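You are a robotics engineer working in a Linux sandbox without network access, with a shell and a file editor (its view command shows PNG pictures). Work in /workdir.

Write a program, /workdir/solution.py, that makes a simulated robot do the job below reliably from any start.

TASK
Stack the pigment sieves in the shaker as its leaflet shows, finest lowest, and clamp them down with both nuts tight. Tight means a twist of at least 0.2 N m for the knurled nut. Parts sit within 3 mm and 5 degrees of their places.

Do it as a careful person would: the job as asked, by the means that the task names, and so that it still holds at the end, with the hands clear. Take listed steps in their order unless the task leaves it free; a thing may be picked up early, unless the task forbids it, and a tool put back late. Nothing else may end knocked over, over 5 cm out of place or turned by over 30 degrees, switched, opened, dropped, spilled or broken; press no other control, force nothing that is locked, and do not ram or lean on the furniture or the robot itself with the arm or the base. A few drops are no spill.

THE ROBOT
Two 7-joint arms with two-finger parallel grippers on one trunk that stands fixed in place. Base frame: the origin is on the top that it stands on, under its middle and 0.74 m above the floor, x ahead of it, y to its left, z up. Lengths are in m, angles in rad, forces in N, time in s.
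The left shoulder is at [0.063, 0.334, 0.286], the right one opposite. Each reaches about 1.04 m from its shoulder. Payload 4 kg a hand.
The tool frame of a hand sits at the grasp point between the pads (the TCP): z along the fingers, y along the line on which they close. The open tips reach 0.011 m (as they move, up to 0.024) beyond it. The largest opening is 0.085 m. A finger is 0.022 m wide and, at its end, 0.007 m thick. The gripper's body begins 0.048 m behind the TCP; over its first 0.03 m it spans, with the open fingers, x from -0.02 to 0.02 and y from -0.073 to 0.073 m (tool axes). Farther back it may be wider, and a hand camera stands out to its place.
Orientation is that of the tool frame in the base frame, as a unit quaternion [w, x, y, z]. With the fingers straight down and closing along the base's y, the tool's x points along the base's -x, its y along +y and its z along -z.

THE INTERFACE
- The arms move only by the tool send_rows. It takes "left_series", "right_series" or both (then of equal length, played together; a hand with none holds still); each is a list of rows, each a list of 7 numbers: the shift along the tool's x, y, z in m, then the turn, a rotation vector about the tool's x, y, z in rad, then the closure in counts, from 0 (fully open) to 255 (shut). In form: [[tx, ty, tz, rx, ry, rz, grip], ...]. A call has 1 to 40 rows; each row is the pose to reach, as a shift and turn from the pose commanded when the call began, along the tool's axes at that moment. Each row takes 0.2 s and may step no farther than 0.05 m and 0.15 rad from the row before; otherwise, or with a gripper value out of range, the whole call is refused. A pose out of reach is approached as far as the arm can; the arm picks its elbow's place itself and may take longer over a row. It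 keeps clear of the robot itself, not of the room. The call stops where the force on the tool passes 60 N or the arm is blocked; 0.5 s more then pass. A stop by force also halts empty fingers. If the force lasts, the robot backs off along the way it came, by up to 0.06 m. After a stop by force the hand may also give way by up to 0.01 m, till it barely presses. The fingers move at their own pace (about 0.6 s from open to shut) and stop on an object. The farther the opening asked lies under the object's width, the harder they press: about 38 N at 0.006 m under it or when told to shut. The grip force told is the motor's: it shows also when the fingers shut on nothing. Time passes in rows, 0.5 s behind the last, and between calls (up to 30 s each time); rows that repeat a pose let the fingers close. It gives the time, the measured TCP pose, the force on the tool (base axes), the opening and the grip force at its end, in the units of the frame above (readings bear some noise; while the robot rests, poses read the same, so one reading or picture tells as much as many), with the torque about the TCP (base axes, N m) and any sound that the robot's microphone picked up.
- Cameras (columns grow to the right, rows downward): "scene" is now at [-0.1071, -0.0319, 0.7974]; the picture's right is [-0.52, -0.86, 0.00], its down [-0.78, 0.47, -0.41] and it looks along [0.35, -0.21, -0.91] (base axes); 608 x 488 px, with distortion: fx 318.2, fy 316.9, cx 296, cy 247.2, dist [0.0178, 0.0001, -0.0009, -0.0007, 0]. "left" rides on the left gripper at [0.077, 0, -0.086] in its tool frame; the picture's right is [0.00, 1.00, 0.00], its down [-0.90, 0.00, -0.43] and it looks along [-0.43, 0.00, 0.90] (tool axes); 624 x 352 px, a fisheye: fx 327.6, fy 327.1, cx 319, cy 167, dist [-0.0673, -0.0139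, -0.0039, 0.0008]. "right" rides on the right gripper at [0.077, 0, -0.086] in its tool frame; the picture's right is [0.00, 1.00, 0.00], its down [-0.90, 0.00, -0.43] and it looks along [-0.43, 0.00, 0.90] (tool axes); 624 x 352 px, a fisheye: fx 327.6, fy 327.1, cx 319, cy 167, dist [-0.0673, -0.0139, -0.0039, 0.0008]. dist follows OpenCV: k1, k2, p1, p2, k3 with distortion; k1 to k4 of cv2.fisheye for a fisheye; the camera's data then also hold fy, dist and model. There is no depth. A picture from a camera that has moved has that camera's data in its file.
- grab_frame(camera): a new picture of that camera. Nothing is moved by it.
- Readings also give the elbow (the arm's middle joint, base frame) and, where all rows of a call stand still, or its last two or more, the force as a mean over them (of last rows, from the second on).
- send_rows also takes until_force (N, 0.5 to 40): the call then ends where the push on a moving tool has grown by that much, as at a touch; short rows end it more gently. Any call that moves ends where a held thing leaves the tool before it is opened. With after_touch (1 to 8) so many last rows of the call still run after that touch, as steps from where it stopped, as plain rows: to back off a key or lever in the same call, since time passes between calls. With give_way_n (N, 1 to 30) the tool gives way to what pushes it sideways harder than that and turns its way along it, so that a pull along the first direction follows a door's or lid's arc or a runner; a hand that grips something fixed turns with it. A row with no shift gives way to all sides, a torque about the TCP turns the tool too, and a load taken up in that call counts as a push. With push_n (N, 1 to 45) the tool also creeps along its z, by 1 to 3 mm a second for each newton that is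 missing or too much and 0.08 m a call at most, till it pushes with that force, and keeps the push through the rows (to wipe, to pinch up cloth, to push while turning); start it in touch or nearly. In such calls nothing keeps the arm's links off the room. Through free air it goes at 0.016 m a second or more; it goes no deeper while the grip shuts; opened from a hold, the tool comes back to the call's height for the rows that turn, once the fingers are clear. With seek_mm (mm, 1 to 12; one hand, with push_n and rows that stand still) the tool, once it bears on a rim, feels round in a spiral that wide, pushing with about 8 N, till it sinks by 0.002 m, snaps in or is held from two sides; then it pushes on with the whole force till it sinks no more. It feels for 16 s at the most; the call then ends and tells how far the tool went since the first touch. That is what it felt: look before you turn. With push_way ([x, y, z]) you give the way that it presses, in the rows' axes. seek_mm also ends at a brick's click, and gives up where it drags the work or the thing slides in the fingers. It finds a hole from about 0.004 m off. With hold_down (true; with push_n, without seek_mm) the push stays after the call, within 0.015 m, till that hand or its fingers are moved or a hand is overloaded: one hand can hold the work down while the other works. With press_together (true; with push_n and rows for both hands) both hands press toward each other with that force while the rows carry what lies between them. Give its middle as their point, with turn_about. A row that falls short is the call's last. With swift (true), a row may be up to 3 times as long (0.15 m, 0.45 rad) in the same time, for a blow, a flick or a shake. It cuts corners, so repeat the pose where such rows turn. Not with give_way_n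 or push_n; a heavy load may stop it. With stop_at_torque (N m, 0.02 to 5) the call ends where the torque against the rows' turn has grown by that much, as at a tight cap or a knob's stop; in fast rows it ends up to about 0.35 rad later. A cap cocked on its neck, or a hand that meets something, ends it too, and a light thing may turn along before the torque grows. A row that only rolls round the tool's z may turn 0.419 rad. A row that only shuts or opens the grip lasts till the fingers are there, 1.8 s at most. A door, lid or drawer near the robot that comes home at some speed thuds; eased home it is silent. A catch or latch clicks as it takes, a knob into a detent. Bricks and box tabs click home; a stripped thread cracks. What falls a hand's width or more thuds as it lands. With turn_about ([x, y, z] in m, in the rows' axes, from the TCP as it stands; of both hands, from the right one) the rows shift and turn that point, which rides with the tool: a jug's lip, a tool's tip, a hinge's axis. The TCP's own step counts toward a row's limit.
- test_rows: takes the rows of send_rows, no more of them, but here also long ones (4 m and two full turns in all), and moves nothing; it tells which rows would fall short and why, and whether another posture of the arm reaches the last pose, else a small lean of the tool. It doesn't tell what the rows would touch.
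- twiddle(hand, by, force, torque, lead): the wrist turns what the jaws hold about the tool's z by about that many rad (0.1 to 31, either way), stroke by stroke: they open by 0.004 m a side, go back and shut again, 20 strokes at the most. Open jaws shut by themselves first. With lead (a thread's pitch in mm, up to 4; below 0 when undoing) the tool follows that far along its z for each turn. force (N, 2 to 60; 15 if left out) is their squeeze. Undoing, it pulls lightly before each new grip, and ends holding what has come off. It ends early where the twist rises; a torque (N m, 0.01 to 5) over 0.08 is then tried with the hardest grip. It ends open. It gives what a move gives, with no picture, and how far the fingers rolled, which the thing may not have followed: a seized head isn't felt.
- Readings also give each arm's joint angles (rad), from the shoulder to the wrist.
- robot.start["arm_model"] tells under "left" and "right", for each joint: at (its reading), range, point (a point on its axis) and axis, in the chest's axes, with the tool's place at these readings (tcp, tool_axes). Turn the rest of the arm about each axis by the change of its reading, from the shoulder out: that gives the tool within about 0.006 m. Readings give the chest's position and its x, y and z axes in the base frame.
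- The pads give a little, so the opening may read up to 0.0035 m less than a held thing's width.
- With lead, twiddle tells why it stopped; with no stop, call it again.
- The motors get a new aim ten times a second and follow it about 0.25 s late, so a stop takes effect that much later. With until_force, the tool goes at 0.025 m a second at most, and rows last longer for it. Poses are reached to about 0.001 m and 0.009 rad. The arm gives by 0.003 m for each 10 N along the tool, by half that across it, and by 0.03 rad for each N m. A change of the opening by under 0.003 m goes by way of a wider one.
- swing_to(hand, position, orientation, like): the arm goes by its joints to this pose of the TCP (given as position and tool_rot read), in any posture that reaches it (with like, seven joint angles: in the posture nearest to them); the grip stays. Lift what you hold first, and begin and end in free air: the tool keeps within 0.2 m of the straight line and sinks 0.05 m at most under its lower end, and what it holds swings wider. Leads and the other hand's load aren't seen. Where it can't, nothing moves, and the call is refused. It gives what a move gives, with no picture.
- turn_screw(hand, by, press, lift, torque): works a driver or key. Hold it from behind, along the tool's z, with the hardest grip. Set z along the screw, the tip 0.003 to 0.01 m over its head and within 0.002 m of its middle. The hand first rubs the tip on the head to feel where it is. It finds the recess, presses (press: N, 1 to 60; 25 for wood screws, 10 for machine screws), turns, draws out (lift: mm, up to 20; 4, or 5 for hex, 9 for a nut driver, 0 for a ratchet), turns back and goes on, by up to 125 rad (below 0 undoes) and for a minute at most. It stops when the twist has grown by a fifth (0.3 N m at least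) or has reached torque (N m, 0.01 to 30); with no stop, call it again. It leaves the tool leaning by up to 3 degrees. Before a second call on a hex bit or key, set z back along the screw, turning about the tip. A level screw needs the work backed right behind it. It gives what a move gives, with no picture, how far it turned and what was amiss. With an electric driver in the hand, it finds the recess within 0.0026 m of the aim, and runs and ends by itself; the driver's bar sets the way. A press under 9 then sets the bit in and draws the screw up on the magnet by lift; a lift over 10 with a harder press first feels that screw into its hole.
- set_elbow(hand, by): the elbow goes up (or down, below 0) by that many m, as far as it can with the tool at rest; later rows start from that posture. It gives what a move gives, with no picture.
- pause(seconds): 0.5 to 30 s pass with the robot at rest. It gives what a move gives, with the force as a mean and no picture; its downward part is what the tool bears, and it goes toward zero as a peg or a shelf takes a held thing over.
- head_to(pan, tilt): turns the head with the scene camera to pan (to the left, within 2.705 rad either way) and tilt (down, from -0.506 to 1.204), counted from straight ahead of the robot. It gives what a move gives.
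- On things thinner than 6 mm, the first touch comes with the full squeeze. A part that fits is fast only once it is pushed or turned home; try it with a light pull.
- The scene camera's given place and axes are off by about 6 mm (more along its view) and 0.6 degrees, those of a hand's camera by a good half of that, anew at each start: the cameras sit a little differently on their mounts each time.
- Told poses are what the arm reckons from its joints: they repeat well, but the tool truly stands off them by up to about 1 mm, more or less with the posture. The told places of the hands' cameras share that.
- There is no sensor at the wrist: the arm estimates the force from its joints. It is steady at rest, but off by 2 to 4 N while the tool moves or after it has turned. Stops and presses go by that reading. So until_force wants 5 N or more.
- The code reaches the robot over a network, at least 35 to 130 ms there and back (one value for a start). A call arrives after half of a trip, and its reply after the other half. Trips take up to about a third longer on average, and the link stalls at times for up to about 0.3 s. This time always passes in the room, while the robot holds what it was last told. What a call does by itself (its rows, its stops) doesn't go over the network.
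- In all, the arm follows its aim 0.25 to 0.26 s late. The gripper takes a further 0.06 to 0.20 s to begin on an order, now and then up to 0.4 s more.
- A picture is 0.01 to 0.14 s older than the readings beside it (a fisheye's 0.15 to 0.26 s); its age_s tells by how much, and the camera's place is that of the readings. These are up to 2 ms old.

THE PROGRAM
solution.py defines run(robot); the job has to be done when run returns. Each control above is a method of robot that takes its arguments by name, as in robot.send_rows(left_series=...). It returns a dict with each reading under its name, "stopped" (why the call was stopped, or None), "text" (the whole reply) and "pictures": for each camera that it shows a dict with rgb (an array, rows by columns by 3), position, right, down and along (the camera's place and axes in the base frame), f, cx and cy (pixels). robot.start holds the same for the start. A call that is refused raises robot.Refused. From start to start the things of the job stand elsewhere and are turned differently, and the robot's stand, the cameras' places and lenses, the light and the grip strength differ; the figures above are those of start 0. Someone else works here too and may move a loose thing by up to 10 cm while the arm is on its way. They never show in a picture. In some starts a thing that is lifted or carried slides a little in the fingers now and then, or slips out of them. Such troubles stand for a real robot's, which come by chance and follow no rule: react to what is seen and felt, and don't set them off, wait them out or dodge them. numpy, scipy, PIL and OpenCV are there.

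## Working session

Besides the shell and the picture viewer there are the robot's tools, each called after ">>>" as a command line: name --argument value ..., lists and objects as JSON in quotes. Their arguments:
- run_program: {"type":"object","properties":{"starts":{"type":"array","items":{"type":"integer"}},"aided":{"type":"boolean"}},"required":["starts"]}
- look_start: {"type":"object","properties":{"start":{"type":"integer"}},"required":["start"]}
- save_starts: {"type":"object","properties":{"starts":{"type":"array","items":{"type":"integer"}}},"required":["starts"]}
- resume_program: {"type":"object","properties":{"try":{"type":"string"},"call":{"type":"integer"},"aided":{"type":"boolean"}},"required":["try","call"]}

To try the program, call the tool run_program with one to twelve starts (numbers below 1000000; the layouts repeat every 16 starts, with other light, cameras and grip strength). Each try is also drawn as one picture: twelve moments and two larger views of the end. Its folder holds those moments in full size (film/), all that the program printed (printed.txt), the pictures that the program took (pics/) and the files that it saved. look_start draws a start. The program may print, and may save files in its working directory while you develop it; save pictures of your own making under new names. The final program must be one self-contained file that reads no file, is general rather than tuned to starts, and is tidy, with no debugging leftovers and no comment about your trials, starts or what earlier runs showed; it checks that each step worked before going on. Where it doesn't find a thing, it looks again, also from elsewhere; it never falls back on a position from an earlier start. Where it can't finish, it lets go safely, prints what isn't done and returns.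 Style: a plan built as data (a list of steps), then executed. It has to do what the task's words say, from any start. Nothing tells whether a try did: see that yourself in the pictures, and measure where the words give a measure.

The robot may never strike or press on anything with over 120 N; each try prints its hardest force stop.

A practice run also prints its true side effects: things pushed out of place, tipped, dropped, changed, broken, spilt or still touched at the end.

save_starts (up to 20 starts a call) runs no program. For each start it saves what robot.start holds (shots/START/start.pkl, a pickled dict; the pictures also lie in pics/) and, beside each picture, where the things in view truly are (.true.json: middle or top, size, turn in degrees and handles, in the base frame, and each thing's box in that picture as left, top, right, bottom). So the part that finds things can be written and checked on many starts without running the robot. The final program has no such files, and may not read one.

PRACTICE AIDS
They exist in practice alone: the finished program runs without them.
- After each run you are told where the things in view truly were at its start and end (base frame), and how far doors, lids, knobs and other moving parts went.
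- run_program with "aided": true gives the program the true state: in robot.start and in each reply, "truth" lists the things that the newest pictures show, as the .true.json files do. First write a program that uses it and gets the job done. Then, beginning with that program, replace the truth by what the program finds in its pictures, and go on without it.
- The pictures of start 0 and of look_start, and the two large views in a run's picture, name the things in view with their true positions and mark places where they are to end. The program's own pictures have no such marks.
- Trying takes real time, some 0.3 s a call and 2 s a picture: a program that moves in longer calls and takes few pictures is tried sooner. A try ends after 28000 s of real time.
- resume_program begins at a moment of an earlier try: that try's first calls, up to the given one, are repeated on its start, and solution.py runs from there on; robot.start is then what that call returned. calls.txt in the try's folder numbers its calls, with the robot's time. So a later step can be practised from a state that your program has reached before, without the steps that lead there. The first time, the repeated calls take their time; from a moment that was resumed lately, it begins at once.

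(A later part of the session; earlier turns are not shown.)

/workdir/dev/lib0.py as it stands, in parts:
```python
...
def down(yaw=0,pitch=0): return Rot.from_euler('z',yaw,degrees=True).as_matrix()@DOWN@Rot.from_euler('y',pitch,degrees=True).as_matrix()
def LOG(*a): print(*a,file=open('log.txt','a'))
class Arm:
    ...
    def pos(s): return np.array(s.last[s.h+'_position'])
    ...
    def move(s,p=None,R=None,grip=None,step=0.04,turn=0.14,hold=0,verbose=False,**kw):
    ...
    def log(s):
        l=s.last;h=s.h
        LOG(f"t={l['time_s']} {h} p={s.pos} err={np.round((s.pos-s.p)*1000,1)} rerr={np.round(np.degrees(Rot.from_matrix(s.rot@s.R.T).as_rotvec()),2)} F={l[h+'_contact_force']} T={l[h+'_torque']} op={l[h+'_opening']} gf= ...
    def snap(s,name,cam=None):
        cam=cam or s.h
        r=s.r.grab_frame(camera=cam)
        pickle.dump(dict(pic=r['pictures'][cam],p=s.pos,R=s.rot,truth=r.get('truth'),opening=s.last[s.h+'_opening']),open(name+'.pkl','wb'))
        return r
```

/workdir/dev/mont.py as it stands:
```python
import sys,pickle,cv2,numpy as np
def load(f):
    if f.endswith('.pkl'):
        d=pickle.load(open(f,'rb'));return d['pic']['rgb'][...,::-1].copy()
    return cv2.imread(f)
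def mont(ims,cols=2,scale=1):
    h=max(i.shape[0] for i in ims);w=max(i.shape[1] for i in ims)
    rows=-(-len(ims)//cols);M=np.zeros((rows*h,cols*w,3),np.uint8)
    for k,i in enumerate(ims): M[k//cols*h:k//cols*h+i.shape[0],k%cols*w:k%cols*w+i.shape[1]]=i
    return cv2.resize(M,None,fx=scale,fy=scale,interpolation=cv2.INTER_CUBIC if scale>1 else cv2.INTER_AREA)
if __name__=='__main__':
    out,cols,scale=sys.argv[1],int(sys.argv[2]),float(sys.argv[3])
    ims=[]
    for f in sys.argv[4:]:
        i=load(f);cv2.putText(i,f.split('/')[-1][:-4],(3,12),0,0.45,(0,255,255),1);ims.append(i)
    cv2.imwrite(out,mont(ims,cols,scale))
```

View /workdir/v/a.png

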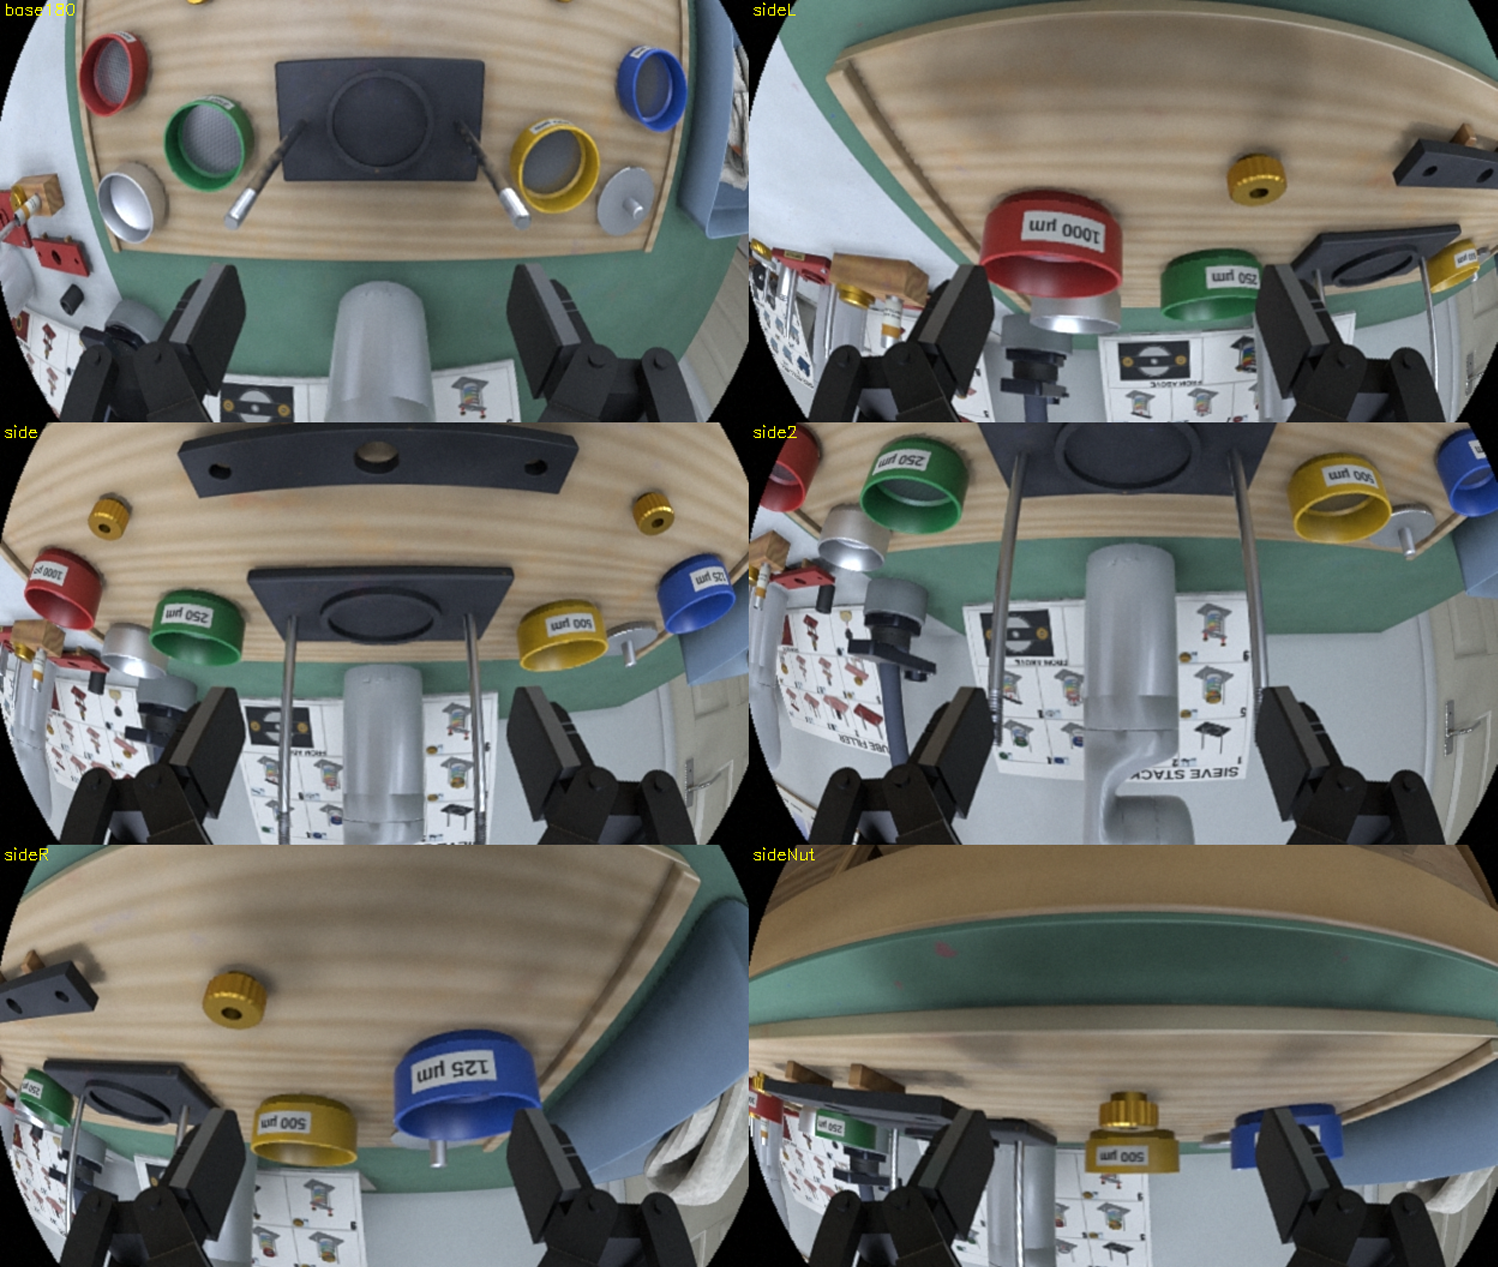

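View /workdir/v/b.png

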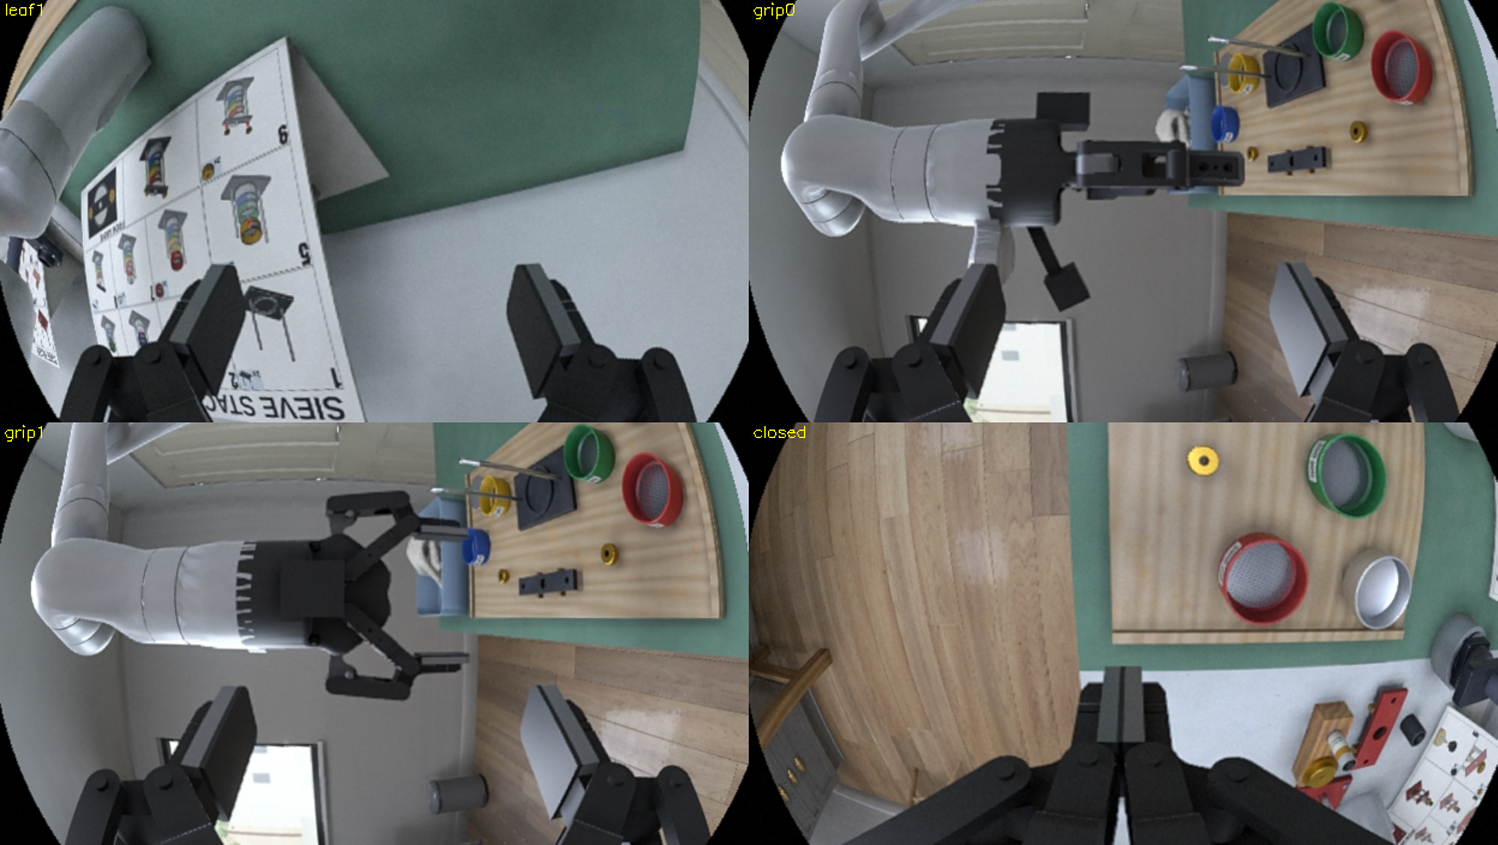

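```bash
cd /workdir; tail -9 runs/003_start0/log.txt | grep -o ' op=[0-9.]* gf=[0-9.]*' | tr '\n' ' '; echo; sed -n 3,15p runs/003_start0/log.txt | grep -o 'q=\[[^]]*\]'
cat > dev/vis0.py <<'EOF'
import numpy as np, cv2, pickle
from scipy.spatial.transform import Rotation as Rot
from scipy.optimize import least_squares
from scipy.ndimage import map_coordinates, gaussian_filter1d
class View:
    def __init__(s,pic,mount=np.zeros(6)):
        s.pic=pic;s.rgb=pic['rgb']
        s.R0=Rot.from_matrix(np.column_stack([pic['right'],pic['down'],pic['along']])).as_matrix();s.t0=np.array(pic['position'])
        s.set(mount)
        s.lab=cv2.cvtColor(s.rgb.astype(np.float32)/255,cv2.COLOR_RGB2Lab)
    def set(s,m):
        s.R=s.R0@Rot.from_rotvec(m[3:]).as_matrix();s.t=s.t0+s.R0@m[:3];return s
    def project(s,P):
        c=(np.asarray(P)-s.t)@s.R;r=np.hypot(c[...,0],c[...,1])+1e-12;th=np.arctan2(r,c[...,2]);k=s.pic['dist'];t2=th*th
        d=th*(1+t2*(k[0]+t2*(k[1]+t2*(k[2]+t2*k[3]))))/r
        return np.stack([s.pic['cx']+s.pic['f']*d*c[...,0],s.pic['cy']+s.pic['fy']*d*c[...,1]],-1)
    def rays(s,uv):
        uv=np.asarray(uv,float);x=(uv[...,0]-s.pic['cx'])/s.pic['f'];y=(uv[...,1]-s.pic['cy'])/s.pic['fy'];d=np.hypot(x,y)+1e-12;th=d.copy();k=s.pic['dist']
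        for _ in range(12):
            t2=th*th;th=d/(1+t2*(k[0]+t2*(k[1]+t2*(k[2]+t2*k[3]))))
        return np.stack([np.sin(th)*x/d,np.sin(th)*y/d,np.cos(th)],-1)@s.R.T
    def on(s,uv,z):
        r=s.rays(uv);return s.t+r*((z-s.t[2])/r[...,2])[...,None]
    def ortho(s,c,z,half,res):
        g=np.arange(-half,half+res/2,res);X,Y=np.meshgrid(c[0]+g,c[1]+g,indexing='ij')
        uv=s.project(np.stack([X,Y,np.full_like(X,z)],-1)).astype(np.float32)
        return cv2.remap(s.rgb,uv[...,0],uv[...,1],cv2.INTER_CUBIC)
def circ(c,r,n=120):
    a=np.linspace(0,2*np.pi,n,endpoint=False);return np.asarray(c)+r*np.stack([np.cos(a),np.sin(a),0*a],-1)
def load(f,m=np.zeros(6)): return View(pickle.load(open(f,'rb'))['pic'],m)
def sample(img,uv):
    uv=uv.astype(np.float32);return cv2.remap(img,uv[...,0],uv[...,1],cv2.INTER_CUBIC,borderMode=cv2.BORDER_REPLICATE)
EOF
cat > dev/ba0.py <<'EOF'
from vis0 import *
import glob
objs=dict(blue=[.321,-.575],green=[.261,-.19],yellow=[.241,-.475],red=[.336,-.09])
fs=[f'../runs/002_start0/{n}.pkl' for n in 'over overL overR blue nut red pan base0 base45 base90'.split()]+[f'../runs/003_start0/{n}.pkl' for n in 'base180 pan180 pan135 pan90 pan225 side side2 closed'.split()]
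V=[load(f) for f in fs]
x=np.r_[np.zeros(6),np.ravel(list(objs.values())),0.043,0.038]
for it,w in enumerate([9,5,3,2]):
    obs=[]
    for v in V:
        v.set(x[:6])
        for k in range(4):
            c=np.r_[x[6+2*k:8+2*k],x[14]]
            P=circ(c,x[15]);uv=v.project(P);n=v.project(circ(c,x[15]+.001))-uv
            t=np.roll(uv,-1,0)-np.roll(uv,1,0);t/=np.linalg.norm(t,axis=1)[:,None];n-=t*(n*t).sum(1)[:,None];n/=np.linalg.norm(n,axis=1)[:,None]
            ok=((P-c)*(P-v.t)).sum(1)>0
            ok&=(uv[:,0]>30)&(uv[:,0]<600)&(uv[:,1]>8)&((uv[:,1]<210)|(abs(uv[:,0]-315)<95)&(uv[:,1]<340))
            if ok.sum()<40: continue
            s=np.arange(-w,w+.01,.25);pr=sample(v.rgb.astype(np.float32),uv[ok,None]+s[:,None]*n[ok,None])
            g=np.linalg.norm(gaussian_filter1d(pr,2,axis=1,order=1,mode='nearest'),axis=2);j=g.argmax(1)
            obs.append((v,k,uv[ok]+s[j,None]*n[ok]))
    def res(x):
        out=[]
        for v,k,uv in obs:
            p=v.set(x[:6]).on(uv,x[14]);out.append((np.linalg.norm(p[:,:2]-x[6+2*k:8+2*k],axis=1)-x[15])*1000)
        return out
    x=least_squares(lambda x:np.concatenate(res(x)),x,loss='soft_l1',f_scale=.5,x_scale=.001).x
    print(np.round(x*1000,2),np.median(abs(np.concatenate(res(x)))))
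np.save('m0.npy',x[:6])
for (v,k,uv) in obs:
    p=v.set(x[:6]).on(uv,x[14])[:,:2]-x[6+2*k:8+2*k]
    r=least_squares(lambda c:(np.linalg.norm(p*1000-c,axis=1)-x[15]*1000),[0,0],loss='soft_l1',f_scale=.3)
    print(fs[V.index(v)].split('/')[-1][:-4],k,np.round(r.x,1),end='; ')
EOF
cd dev; python3 ba0.py
```

```text
 op=0.0 gf=30.4  op=0.0179 gf=0.0  op=0.0347 gf=0.0  op=0.0519 gf=0.1  op=0.0686 gf=0.0  op=0.0749 gf=0.0  op=0.0788 gf=0.1  op=0.0819 gf=0.1  op=0.0846 gf=0.0 
q=[-0.079, -0.136, -0.061, 2.251, -0.01, 1.028, 0.03]
q=[0.349, 0.082, -0.712, 2.068, 0.059, 1.011, -1.089]
q=[0.616, 0.443, -0.524, 2.323, 0.482, 0.475, -1.529]
q=[0.318, 0.082, -0.75, 2.07, 0.065, 1.009, -1.098]
q=[0.389, 0.077, -0.672, 2.068, 0.056, 1.012, -1.876]
q=[0.639, 0.44, -0.494, 2.325, 0.452, 0.469, -2.286]
q=[0.372, 0.077, -0.689, 2.072, 0.058, 1.009, -1.876]
q=[0.438, 0.072, -0.621, 2.073, 0.052, 1.009, -2.655]
q=[0.796, 0.407, -0.297, 2.327, 0.272, 0.442, -2.892]
q=[0.724, 0.054, -0.319, 2.079, 0.023, 1.009, -2.63]
q=[0.602, 0.066, -0.449, 2.072, 0.033, 1.014, -0.281]
q=[0.764, 0.414, -0.333, 2.327, 0.304, 0.447, -0.564]
q=[0.579, 0.065, -0.469, 2.073, 0.035, 1.011, -0.284]
[   3.61   -1.21    5.07   -8.58   -4.07    3.74  321.31 -576.38  261.62
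 -191.23  241.86 -475.24  336.58  -90.12   44.33   35.62] 1.0746667355556114
[   3.73   -1.68    5.19  -10.9    -3.95    4.31  321.22 -577.23  261.78
 -191.23  241.53 -475.58  336.61  -90.35   44.34   35.63] 0.927480162157622
[   3.66   -1.51    4.97  -10.61   -3.79    4.37  321.31 -577.33  261.83
 -191.25  241.59 -475.51  336.72  -90.49   44.47   35.63] 0.8148789811961605
[   3.74   -1.33    5.03  -10.23   -4.19    4.43  321.33 -577.24  261.87
 -191.28  241.71 -475.36  336.75  -90.48   44.59   35.56] 0.6970072933724993
over 0 [-0.7  2.4]; over 1 [-1.5  1.8]; over 2 [-0.1  2.1]; over 3 [-1.6  1. ]; overL 1 [0.9 1. ]; overL 2 [-0.   1.4]; overL 3 [ 0.4 -0.6]; overR 0 [ 0.1 -0.4]; overR 1 [-0.2  0.2]; overR 2 [ 0.8 -0.2]; blue 0 [0.7 0.4]; blue 2 [0.  0.5]; nut 0 [0.2 0.2]; red 1 [-0.2 -0.1]; red 3 [-0.1  0.5]; pan 3 [0.3 0.3]; base0 0 [ 1.  -2.6]; base0 1 [ 0.1 -1.9]; base0 2 [ 0.3 -2.1]; base0 3 [-0.2 -2.9]; base45 2 [-0.7 -1.1]; base90 0 [-0.8  0.3]; base90 2 [-0.8  0. ]; base180 0 [-0.5 -0.5]; base180 1 [-0.3  0.5]; base180 2 [0.8 0. ]; base180 3 [-0.4 -0.2]; pan180 1 [-0.  -0.1]; pan135 3 [ 0.8 -0. ]; pan225 3 [0.4 0.3]; side 0 [-0.2  0.4]; side 1 [ 0.9 -1. ]; side 2 [-2.8 -1.4]; side 3 [ 0.3 -1.8]; side2 1 [ 0.2 -1.5]; side2 2 [1.  1.3]; closed 1 [0.8 0.5]; closed 3 [ 0.4 -0.7]; 
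```

```bash
cd /workdir; python3 - <<'EOF'
s=open('dev/lib0.py').read()
s=s.replace("        r=s.r.grab_frame(camera=cam)","        s.last=s.r.pause(seconds=0.6)\n        r=s.r.grab_frame(camera=cam)")
open('dev/lib0.py','w').write(s)
EOF
cat dev/lib0.py > solution.py; cat >> solution.py <<'EOF'
def run(robot):
    a=Arm(robot,'right');l=Arm(robot,'left')
    l.move([0.42,0.25,0.36])
    a.move([0.33,-0.33,0.30],down(0));a.snap('hi0')
    for y in (0,45,90,135,180,225,270):
        a.move([0.29,-0.33,0.21],down(y));a.snap(f'base{y}')
    a.move([0.30,-0.33,0.32],down(180));a.snap('hi180')
    for n,p in dict(pan=[.206,-.085],green=[.261,-.19],red=[.336,-.09],nutL=[.391,-.186],bar=[.416,-.33],nutR=[.391,-.474],blue=[.321,-.575],yellow=[.241,-.475],cover=[0.201,-0.575]).items():
        a.move([*a.p[:2],0.21])
        a.move([*p,0.21],down(180))
        a.move([*p,0.08]);a.snap(n+'180')
        if n in('bar','nutL','blue','cover'):
            for y in (90,270,180): 
                a.move([*p,0.065 if y!=180 else .05],down(y));a.snap(n+f'{y}b')
    a.move([*a.p[:2],0.21])
    a.move([.271,-.39,0.21])
    for y in (90,180,270):
        a.move([.271,-.39,0.20],down(y));a.snap(f'post{y}')
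    a.move([.271,-.39,0.20],down(180))
    a.move([.30,-.33,0.20],down(180,-35));a.snap('postside')
EOF
```

```text
(no output)
```

>>> run_program --starts '[0]' --aided true

```text
start 0: the program ran to its end; ended at 165 s after 124 calls; force stops 0; side effects: none; picture: runs/004_start0/film.png
truly, at the start (base frame, m): catch pan middle [0.206, -0.085, 0.026], turned 90.0 degrees; test sieve middle [0.321, -0.575, 0.026], turned 112.0 degrees; test sieve middle [0.261, -0.19, 0.026], turned 77.0 degrees; test sieve middle [0.241, -0.475, 0.026], turned 103.0 degrees; test sieve middle [0.336, -0.09, 0.026], turned 68.0 degrees; sieve cover middle [0.201, -0.575, 0.026], turned 90.0 degrees; clamp bar middle [0.416, -0.33, 0.023], turned 90.0 degrees; knurled nut middle [0.391, -0.474, 0.017], turned -90.0 degrees; knurled nut middle [0.391, -0.186, 0.017], turned -90.0 degrees; painting t-shirt middle [0.312, -0.774, 0.038], its own corners (two of the hem, then the upper outer ends) [[0.32, -0.854, 0.006], [0.309, -0.782, 0.005], [0.41, -0.725, 0.005], [0.236, -0.829, 0.005]], the middle of its top edge [0.336, -0.686, 0.012], 20% lying open; basket middle [0.321, -0.778, 0.035], turned 0.0 degrees; sieve shaker base middle [0.271, -0.33, 0.094], turned 90.0 degrees; sieve board middle [0.301, -0.33, 0.01], turned 90.0 degrees; empty paint tube middle [0.211, 0.098, 0.045], turned 90.0 degrees
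truly, at the end (base frame, m): catch pan middle [0.206, -0.085, 0.026], turned 90.0 degrees; test sieve middle [0.321, -0.575, 0.026], turned 112.0 degrees; test sieve middle [0.261, -0.19, 0.026], turned 77.0 degrees; test sieve middle [0.241, -0.475, 0.026], turned 103.0 degrees; test sieve middle [0.336, -0.09, 0.026], turned 68.0 degrees; sieve cover middle [0.201, -0.575, 0.026], turned 90.0 degrees; clamp bar middle [0.416, -0.33, 0.023], turned 90.0 degrees; knurled nut middle [0.391, -0.474, 0.017], turned -90.0 degrees; knurled nut middle [0.391, -0.186, 0.017], turned -90.0 degrees; sieve shaker base middle [0.271, -0.33, 0.094], turned 90.0 degrees; sieve board middle [0.301, -0.33, 0.01], turned 90.0 degrees; brass nozzle middle [0.211, 0.158, 0.029], turned 90.0 degrees; empty paint tube middle [0.211, 0.098, 0.045], turned 90.0 degrees
```

```bash
cd /workdir/dev; grep -c SHORT ../runs/004_start0/log.txt; sed -i "s#^fs=.*#fs=sorted(glob.glob('../runs/004_start0/*.pkl'))#" ba0.py; python3 ba0.py | cut -c1-1500; python3 - <<'EOF'
from mont import *
d='../runs/004_start0/'
ims=[]
for n in ['blue180b','pan180','yellow180','cover180b']:
    ims.append(cv2.resize(load(d+n+'.pkl')[80:330,190:440],None,fx=2,fy=2,interpolation=cv2.INTER_CUBIC))
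ims.append(cv2.resize(load(d+'nutL180b.pkl')[165:265,265:365],None,fx=5,fy=5,interpolation=cv2.INTER_CUBIC))
ims.append(cv2.resize(load(d+'post180.pkl')[175:275,265:365],None,fx=5,fy=5,interpolation=cv2.INTER_CUBIC))
cv2.imwrite('../v/a.png',mont(ims,3))
EOF
```

```text
0
[ 3.1500e+00 -4.6000e-01  5.6800e+00 -6.1300e+00 -2.6100e+00  3.6000e+00
  3.2108e+02 -5.7692e+02  2.6162e+02 -1.9193e+02  2.4127e+02 -4.7582e+02
  3.3582e+02 -9.0490e+01  4.4140e+01  3.5930e+01] 0.8128614676911478
[ 3.6800e+00 -3.0000e-01  5.5800e+00 -6.6400e+00 -3.5200e+00  2.7500e+00
  3.2119e+02 -5.7706e+02  2.6146e+02 -1.9195e+02  2.4123e+02 -4.7599e+02
  3.3585e+02 -9.1190e+01  4.4330e+01  3.5940e+01] 0.6738051600815587
[ 3.8300e+00 -5.2000e-01  5.4900e+00 -7.4700e+00 -3.9500e+00  3.0100e+00
  3.2114e+02 -5.7701e+02  2.6150e+02 -1.9192e+02  2.4117e+02 -4.7590e+02
  3.3597e+02 -9.1520e+01  4.4390e+01  3.5890e+01] 0.5883156200459545
[ 3.9200e+00 -5.3000e-01  5.6200e+00 -7.2000e+00 -4.0800e+00  2.8200e+00
  3.2119e+02 -5.7696e+02  2.6147e+02 -1.9201e+02  2.4099e+02 -4.7587e+02
  3.3600e+02 -9.1790e+01  4.4290e+01  3.5870e+01] 0.49859284368724066
base0 0 [-0.1 -0.4]; base0 1 [-0.2  0.4]; base0 2 [0.1 0.6]; base0 3 [-0.1  0.1]; base135 2 [-0.1  0.3]; base180 0 [-0.2 -0.5]; base180 1 [0.2 0.1]; base180 2 [-0.3 -0.3]; base180 3 [-0.4 -0.4]; base225 1 [0.8 0.3]; base225 2 [ 0.  -0.2]; base270 0 [ 0.1 -0.6]; base270 2 [ 0.2 -0.8]; base90 1 [ 0.3 -0.3]; base90 3 [ 0.6 -0.9]; blue180 0 [-0.2  0.1]; blue180b 0 [-0.1  0.3]; blue270b 0 [0.2 0.4]; blue90b 0 [-0.3 -0.5]; cover180 2 [-0.1  0.3]; green180 1 [-0.4  0.1]; green180 3 [-0.7  0.5]; hi0 0 [0.5 0.7]; hi0 1 [-0.1 -0.1]; hi0 2 [1.1 0.9]; hi0 3 [ 0.1 -0.4]; hi180 0 [0.5 1.1]; hi180 1 [0.2 0.4]; hi180 2 [1.7 1.1]; hi180 3 [0.2 0. ]; pan180 1 [-0. -0.]; post180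 0 [0.1 0.4]; post180 1 [ 0.1 -0.4]; post180 2 [-0.2  0.3]; post270 0 [ 0.3 -0.6]; post270 2 [-0.2 -0.3]; post90 1 [-0.2 -0.4]; post90 2 [ 0.2 -0.2]; postside 1 [-0.  -0.1]; postside 2 [ 0.2 -0.5]; red180 3 [0.1 0.4]; yellow180 0 [-0.2  0.1]; yellow180 2 [-0.1 -0.3]; 
```

View /workdir/v/a.png

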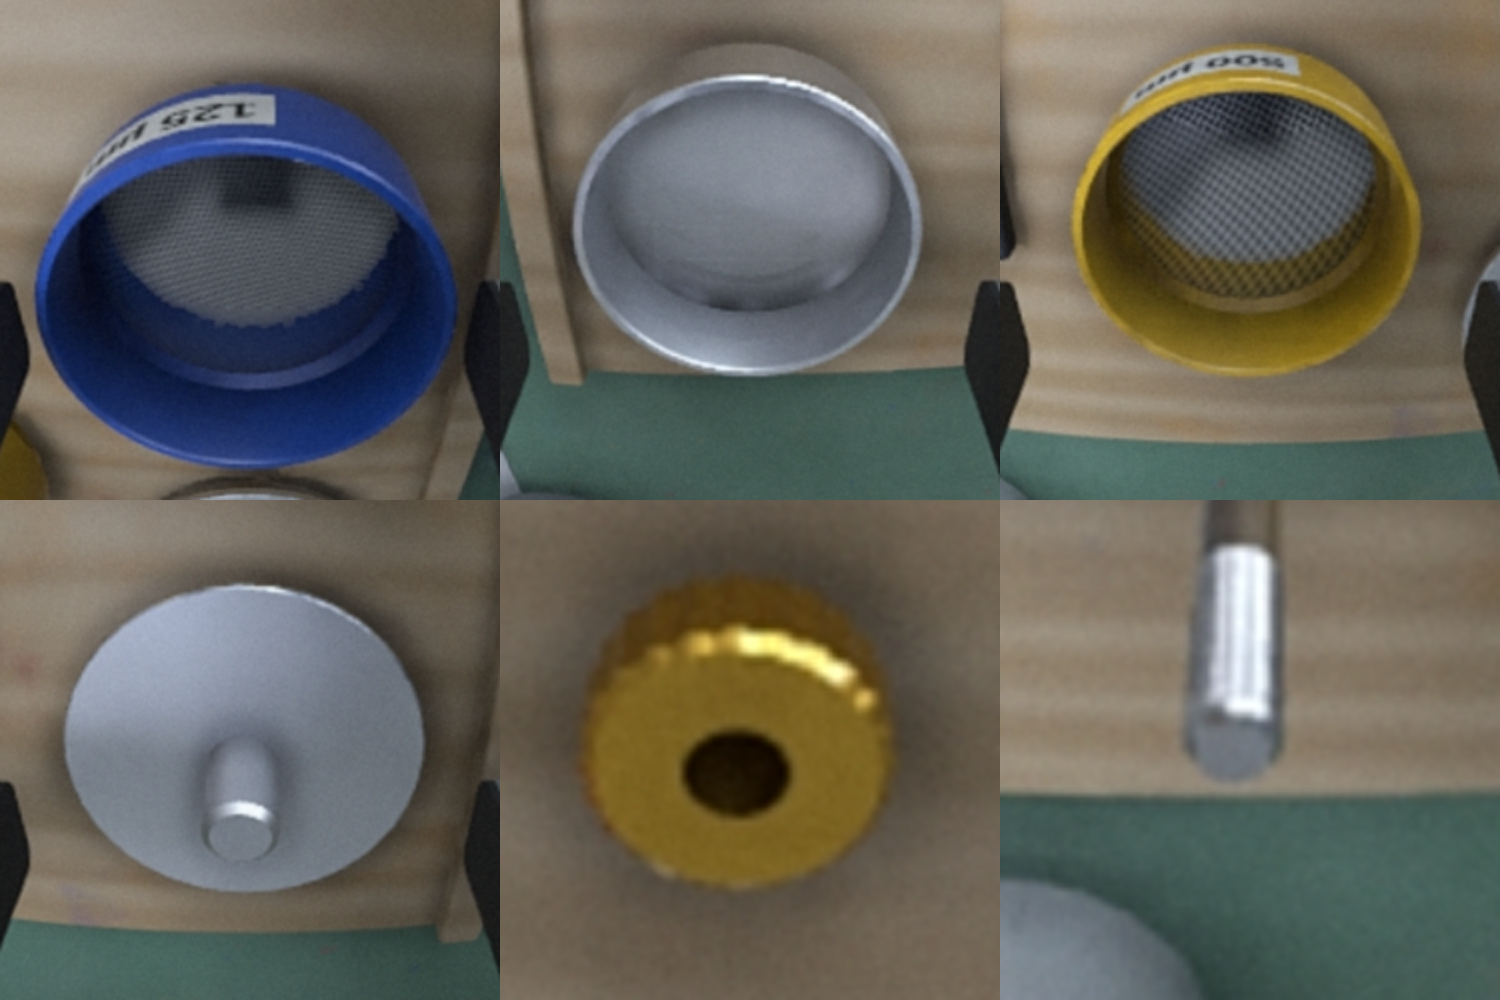

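```bash
cd /workdir/dev; cat > ba1.py <<'EOF'
from vis0 import *
from mont import mont
import glob
fs=sorted(glob.glob('../runs/004_start0/*.pkl'));V=[load(f) for f in fs]
nuts=np.array([[.391,-.474,.024],[.391,-.186,.024]])
obs=[]
for f,v in zip(fs,V):
    for k,c in enumerate(nuts):
        uv=v.project(c)
        if not(40<uv[0]<590 and 15<uv[1]<200 or 230<uv[0]<400 and 15<uv[1]<320): continue
        res=.0002;o=v.ortho(c,c[2],.025,res).astype(np.float32)
        y=((o[...,0]+o[...,1])/2-o[...,2])/(o.sum(2)+10)
        m=(y>.27).astype(np.uint8)
        if m.sum()<6000: continue
        g=np.log(o[...,0]+o[...,1]+30)
        r=np.hypot(*np.mgrid[-40:41,-40:41])*res
        K=np.where(r<.0042,-1/(r<.0042).sum(),np.where(r<.0065,1/((r>=.0042)&(r<.0065)).sum(),0))
        sc=cv2.filter2D(g,-1,K);sc[:75]=sc[-75:]=sc[:,:75]=sc[:,-75:]=0
        i,j=np.unravel_index(sc.argmax(),sc.shape)
        p=c+[i*res-.025,j*res-.025,0]
        obs.append((v,k,v.project(p),f))
def res(x,intr):
    out=[]
    for v,k,uv,f in obs:
        v.set(x[:6])
        u=v.project(x[6+3*k:9+3*k])
        if intr: u=(u-[319,167])*(1+x[12])+[319,167]+x[13:15]*1000
        out.append(u-uv)
    return np.ravel(out)
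for intr in (0,1):
    r=least_squares(res,np.r_[np.zeros(6),nuts.ravel(),0,0,0],args=(intr,),loss='soft_l1',x_scale=.001)
    np.set_printoptions(suppress=True,linewidth=150)
    print(len(obs),np.round(r.x*1000,2),np.median(abs(r.fun)),r.fun.std())
    print(np.round(r.fun.reshape(-1,2).T,1))
    if not intr: np.save('m0.npy',r.x[:6])
EOF
python3 ba1.py
```

```text
9 [   3.14  -22.68   52.37   -6.68   -3.41    5.82  391.6  -474.72  -27.58  391.81 -186.8   -27.42    0.      0.      0.  ] 0.13250145907672106 0.1900871874403462
[[-0.1 -0.   0.1  0.  -0.2 -0.1  0.3 -0.1  0.1]
 [ 0.2  0.2 -0.3 -0.3 -0.3  0.4  0.2 -0.1  0. ]]
9 [   2.9    -7.63   19.59    8.31   26.35    6.24  391.53 -474.81    6.99  391.73 -186.8     7.19    4.86    8.94   -4.5 ] 0.05537631143286603 0.15197064210396405
[[-0.  -0.   0.  -0.1  0.  -0.2  0.2 -0.   0. ]
 [-0.   0.1 -0.1 -0.2 -0.3  0.3  0.3 -0.  -0. ]]
```

```bash
cd /workdir/dev; sed -i 's/m=(y>.27)/m=(y>.2)/; s/if m.sum()<6000/if m.sum()<3000/; s/u=v.project(x\[6+3\*k:9+3\*k\])/u=v.project(np.r_[x[6+3*k:8+3*k],.024])/' ba1.py; python3 ba1.py; python3 - <<'EOF'
from vis0 import *
from mont import mont
m=np.load('m0.npy');d='../runs/004_start0/'
ims=[]
for n,c,z in [('blue180b',[.321,-.575],.043),('blue90b',[.321,-.575],.043),('yellow180',[.241,-.475],.043),('base0',[.241,-.475],.043),('pan180',[.206,-.085],.043),('base180',[.271,-.33],.023)]:
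    v=load(d+n+'.pkl',m);o=v.ortho(c,z,.05,.0002)[...,::-1].copy()
    for a in np.arange(0,6.28,.1): cv2.circle(o,(int(250+190*np.cos(a)),int(250+190*np.sin(a))),1,(0,255,0),-1)
    ims.append(o)
cv2.imwrite('../v/a.png',mont(ims,3))
EOF
```

```text
17 [   3.36   -0.58    5.61   -6.64   -3.81    6.41  391.67 -474.91  110.13  391.79 -186.86   24.      0.      0.      0.  ] 0.1615050340577966 0.26078860659191094
[[ 0.1 -0.   0.1  0.1  0.2 -0.6  0.3  0.2 -0.4  0.1  0.  -0.1 -0.   0.2 -0.3  0.1 -0.2]
 [ 0.5  0.4 -0.3 -0.4  0.1 -0.4  0.1 -0.2  0.1 -0.4 -0.1  0.6  0.3 -0.2 -0.1 -0.  -0. ]]
17 [   3.22   -0.53    4.9    -7.76    6.13    6.78  391.65 -474.76  -29.31  391.77 -186.85   49.64    3.49    2.92    0.46] 0.15223115480397098 0.2213061607363719
[[-0.2  0.1 -0.   0.1  0.3 -0.3  0.1  0.2 -0.1  0.1  0.1 -0.1  0.  -0.1 -0.2  0.1 -0.1]
 [ 0.6  0.3 -0.3 -0.2  0.2 -0.3  0.1 -0.2 -0.  -0.4 -0.2  0.5  0.3 -0.2 -0.2 -0.   0.1]]
```

View /workdir/v/a.png

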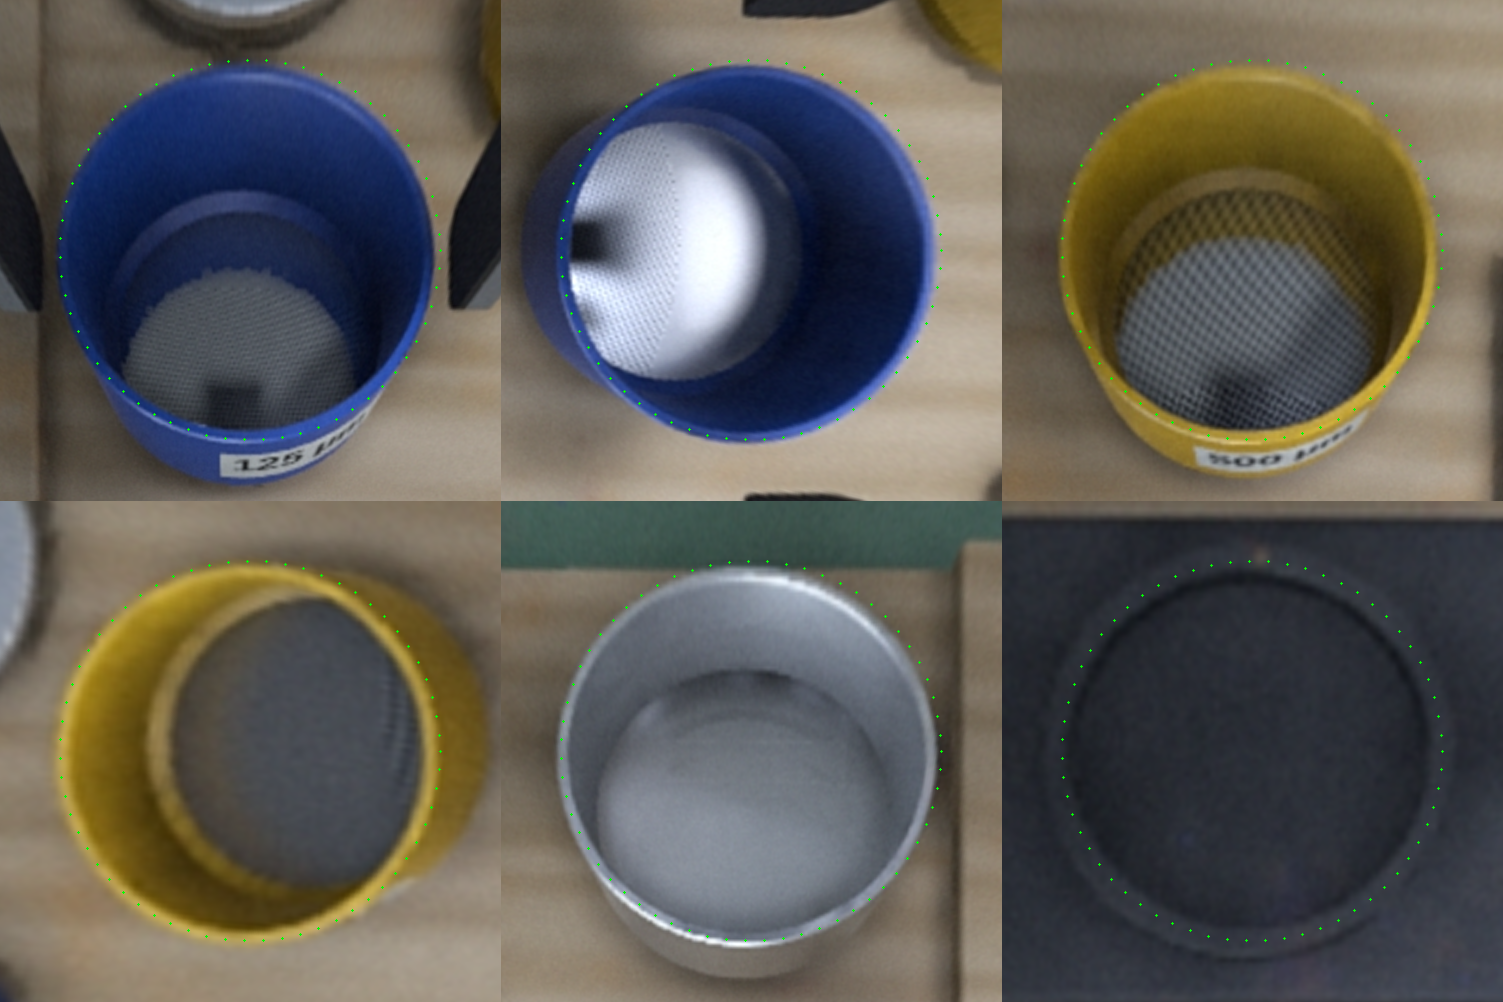

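```bash
cd /workdir/dev; python3 - <<'EOF'
from vis0 import *
from mont import mont
m=np.load('m0.npy');d='../runs/004_start0/'
def plane(f,o,e1,e2,h1,h2,res,grid=.005):
    v=load(f,m);a=np.arange(-h1,h1,res);b=np.arange(-h2,h2,res)
    P=np.array(o)+a[None,:,None]*np.array(e1)+b[:,None,None]*np.array(e2)
    im=sample(v.rgb,v.project(P))[...,::-1].astype(np.float32)
    im=(255*(im/255)**.6).astype(np.uint8).copy()
    for i in range(-30,31):
        for j in range(-30,31):
            cv2.circle(im,(int(round((h1+i*grid)/res)),int(round((h2+j*grid)/res))),2 if i==0 or j==0 else 1,(0,0,255) if i%2==0 and j%2==0 else (0,255,0),-1)
    return im
A=plane(d+'bar180b.pkl',[.4166,-.3308,.027],[0,1,0],[1,0,0],.08,.018,.16/1500)[:,:1500]
B=[plane(d+'nutL180b.pkl',[.3918,-.1869,.024],[0,1,0],[1,0,0],.02,.02,.04/500),
 plane(d+'cover180b.pkl',[.2016,-.5758,.043],[0,1,0],[1,0,0],.02,.02,.04/500),
 plane('../runs/003_start0/sideNut.pkl',[.3917,-.4749,.009],[0,1,0],[0,0,-1],.025,.025,.05/500),
 plane('../runs/003_start0/sideNut.pkl',[.241,-.4758,.009],[0,1,0],[0,0,-1],.05,.05,.1/500),
 plane(d+'postside.pkl',[.2716,-.3908,.179],[0,1,0],[0,0,-1],.035,.035,.07/500),
 plane(d+'base180.pkl',[.2716,-.3308,.019],[0,1,0],[1,0,0],.09,.09,.18/500,.01)]
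cv2.imwrite('../v/a.png',np.vstack([A,mont([b[:500,:500] for b in B],3)]))
EOF
```

```text
(no output)
```

View /workdir/v/a.png

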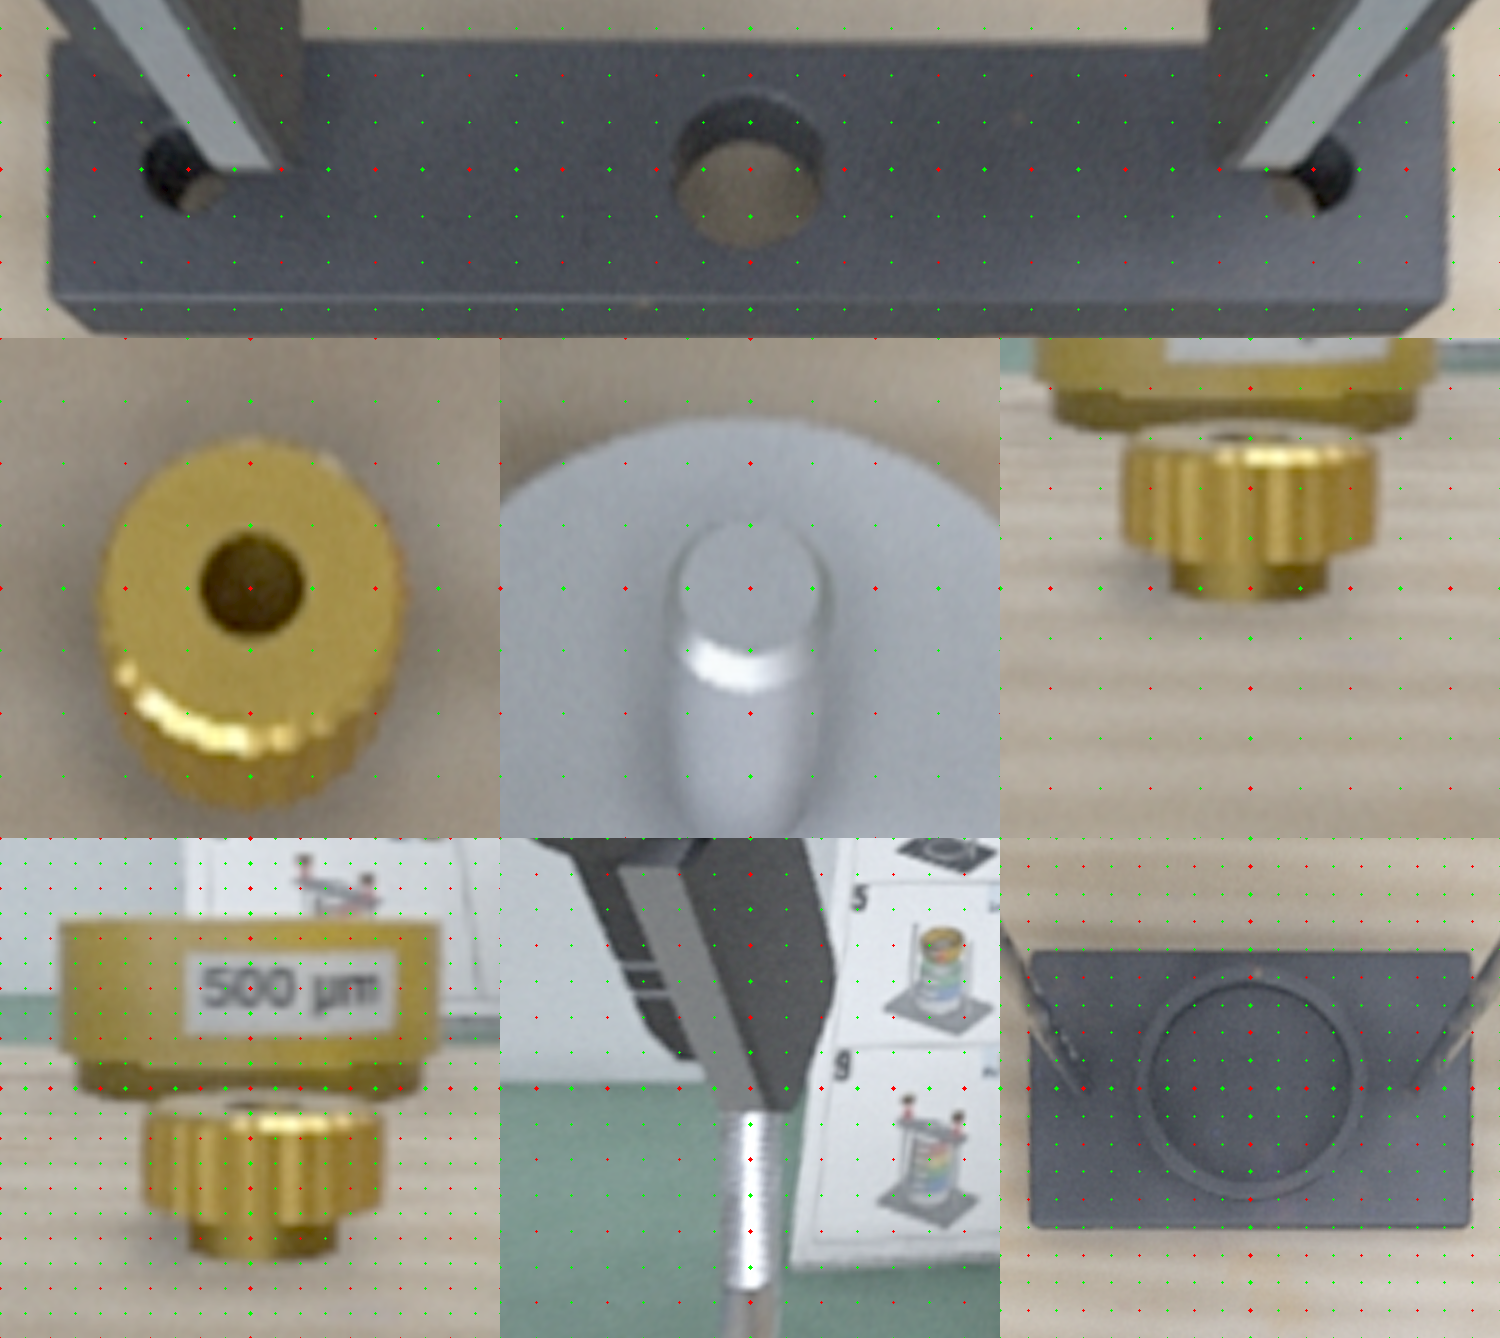

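```bash
cd /workdir; cat dev/lib0.py > solution.py; cat >> solution.py <<'EOF'
def tr(a,names):
    r=a.r.grab_frame(camera='right')
    for t in r['truth']:
        if any(n in t['name'] for n in names) and abs(t['centre'][1]+.33)<.08: LOG('   ',t['name'],t['centre'],t['yaw'],t['tilt'],t['foot_top_z'])
def run(robot):
    a=Arm(robot,'right');l=Arm(robot,'left')
    l.move([0.42,0.25,0.36])
    a.move([0.33,-0.33,0.30],down(135))
    B=np.array([.2716,-.3308]);off=np.array([.0006,-.0008])
    top=0.051
    for n,p in dict(pan=[.206,-.085],blue=[.321,-.575],green=[.261,-.19],yellow=[.241,-.475],red=[.336,-.09],cover=[0.201,-0.575]).items():
        LOG('==',n)
        p=p+off
        a.move([*p,0.23],down(135),grip=0 if n!='cover' else 120)
        a.move([*p,0.08]);a.snap(n+'_above')
        a.move([*p,0.037 if n!='cover' else .047])
        a.move(grip=255)
        a.move([*p,0.06]);a.snap(n+'_lift')
        a.move([*p,0.23])
        a.move([*B,0.23]);a.snap(n+'_over')
        z=top-.006 if n!='cover' else top+.004
        a.move([*B,z+.02]);a.snap(n+'_pre')
        a.move([*B,z-.006],until_force=8,step=.003)
        LOG(a.last['text'][:0]);a.snap(n+'_set');a.log()
        top=a.pos[2]+.006+.026
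        a.move(grip=0 if n!='cover' else 150)
        a.move([*a.p[:2],a.p[2]+.03]);a.snap(n+'_after')
        a.move([*B,0.23]);a.snap(n+'_after2')
        tr(a,['pan','test','cover','base'])
    LOG('== bar')
    p=[.416,-.33]+off
    a.move([*p,0.23],down(90),grip=80)
    a.move([*p,0.1]);a.snap('bar_above')
    a.move([*p,0.037]);a.snap('bar_at')
    a.move(grip=255)
    a.move([*p,0.06]);a.snap('bar_lift')
    a.move([*p,0.23])
    a.move([*B,0.23]);a.snap('bar_over')
    a.move([*B,0.208]);a.snap('bar_pre')
    tr(a,['bar'])
EOF
```

```text
(no output)
```

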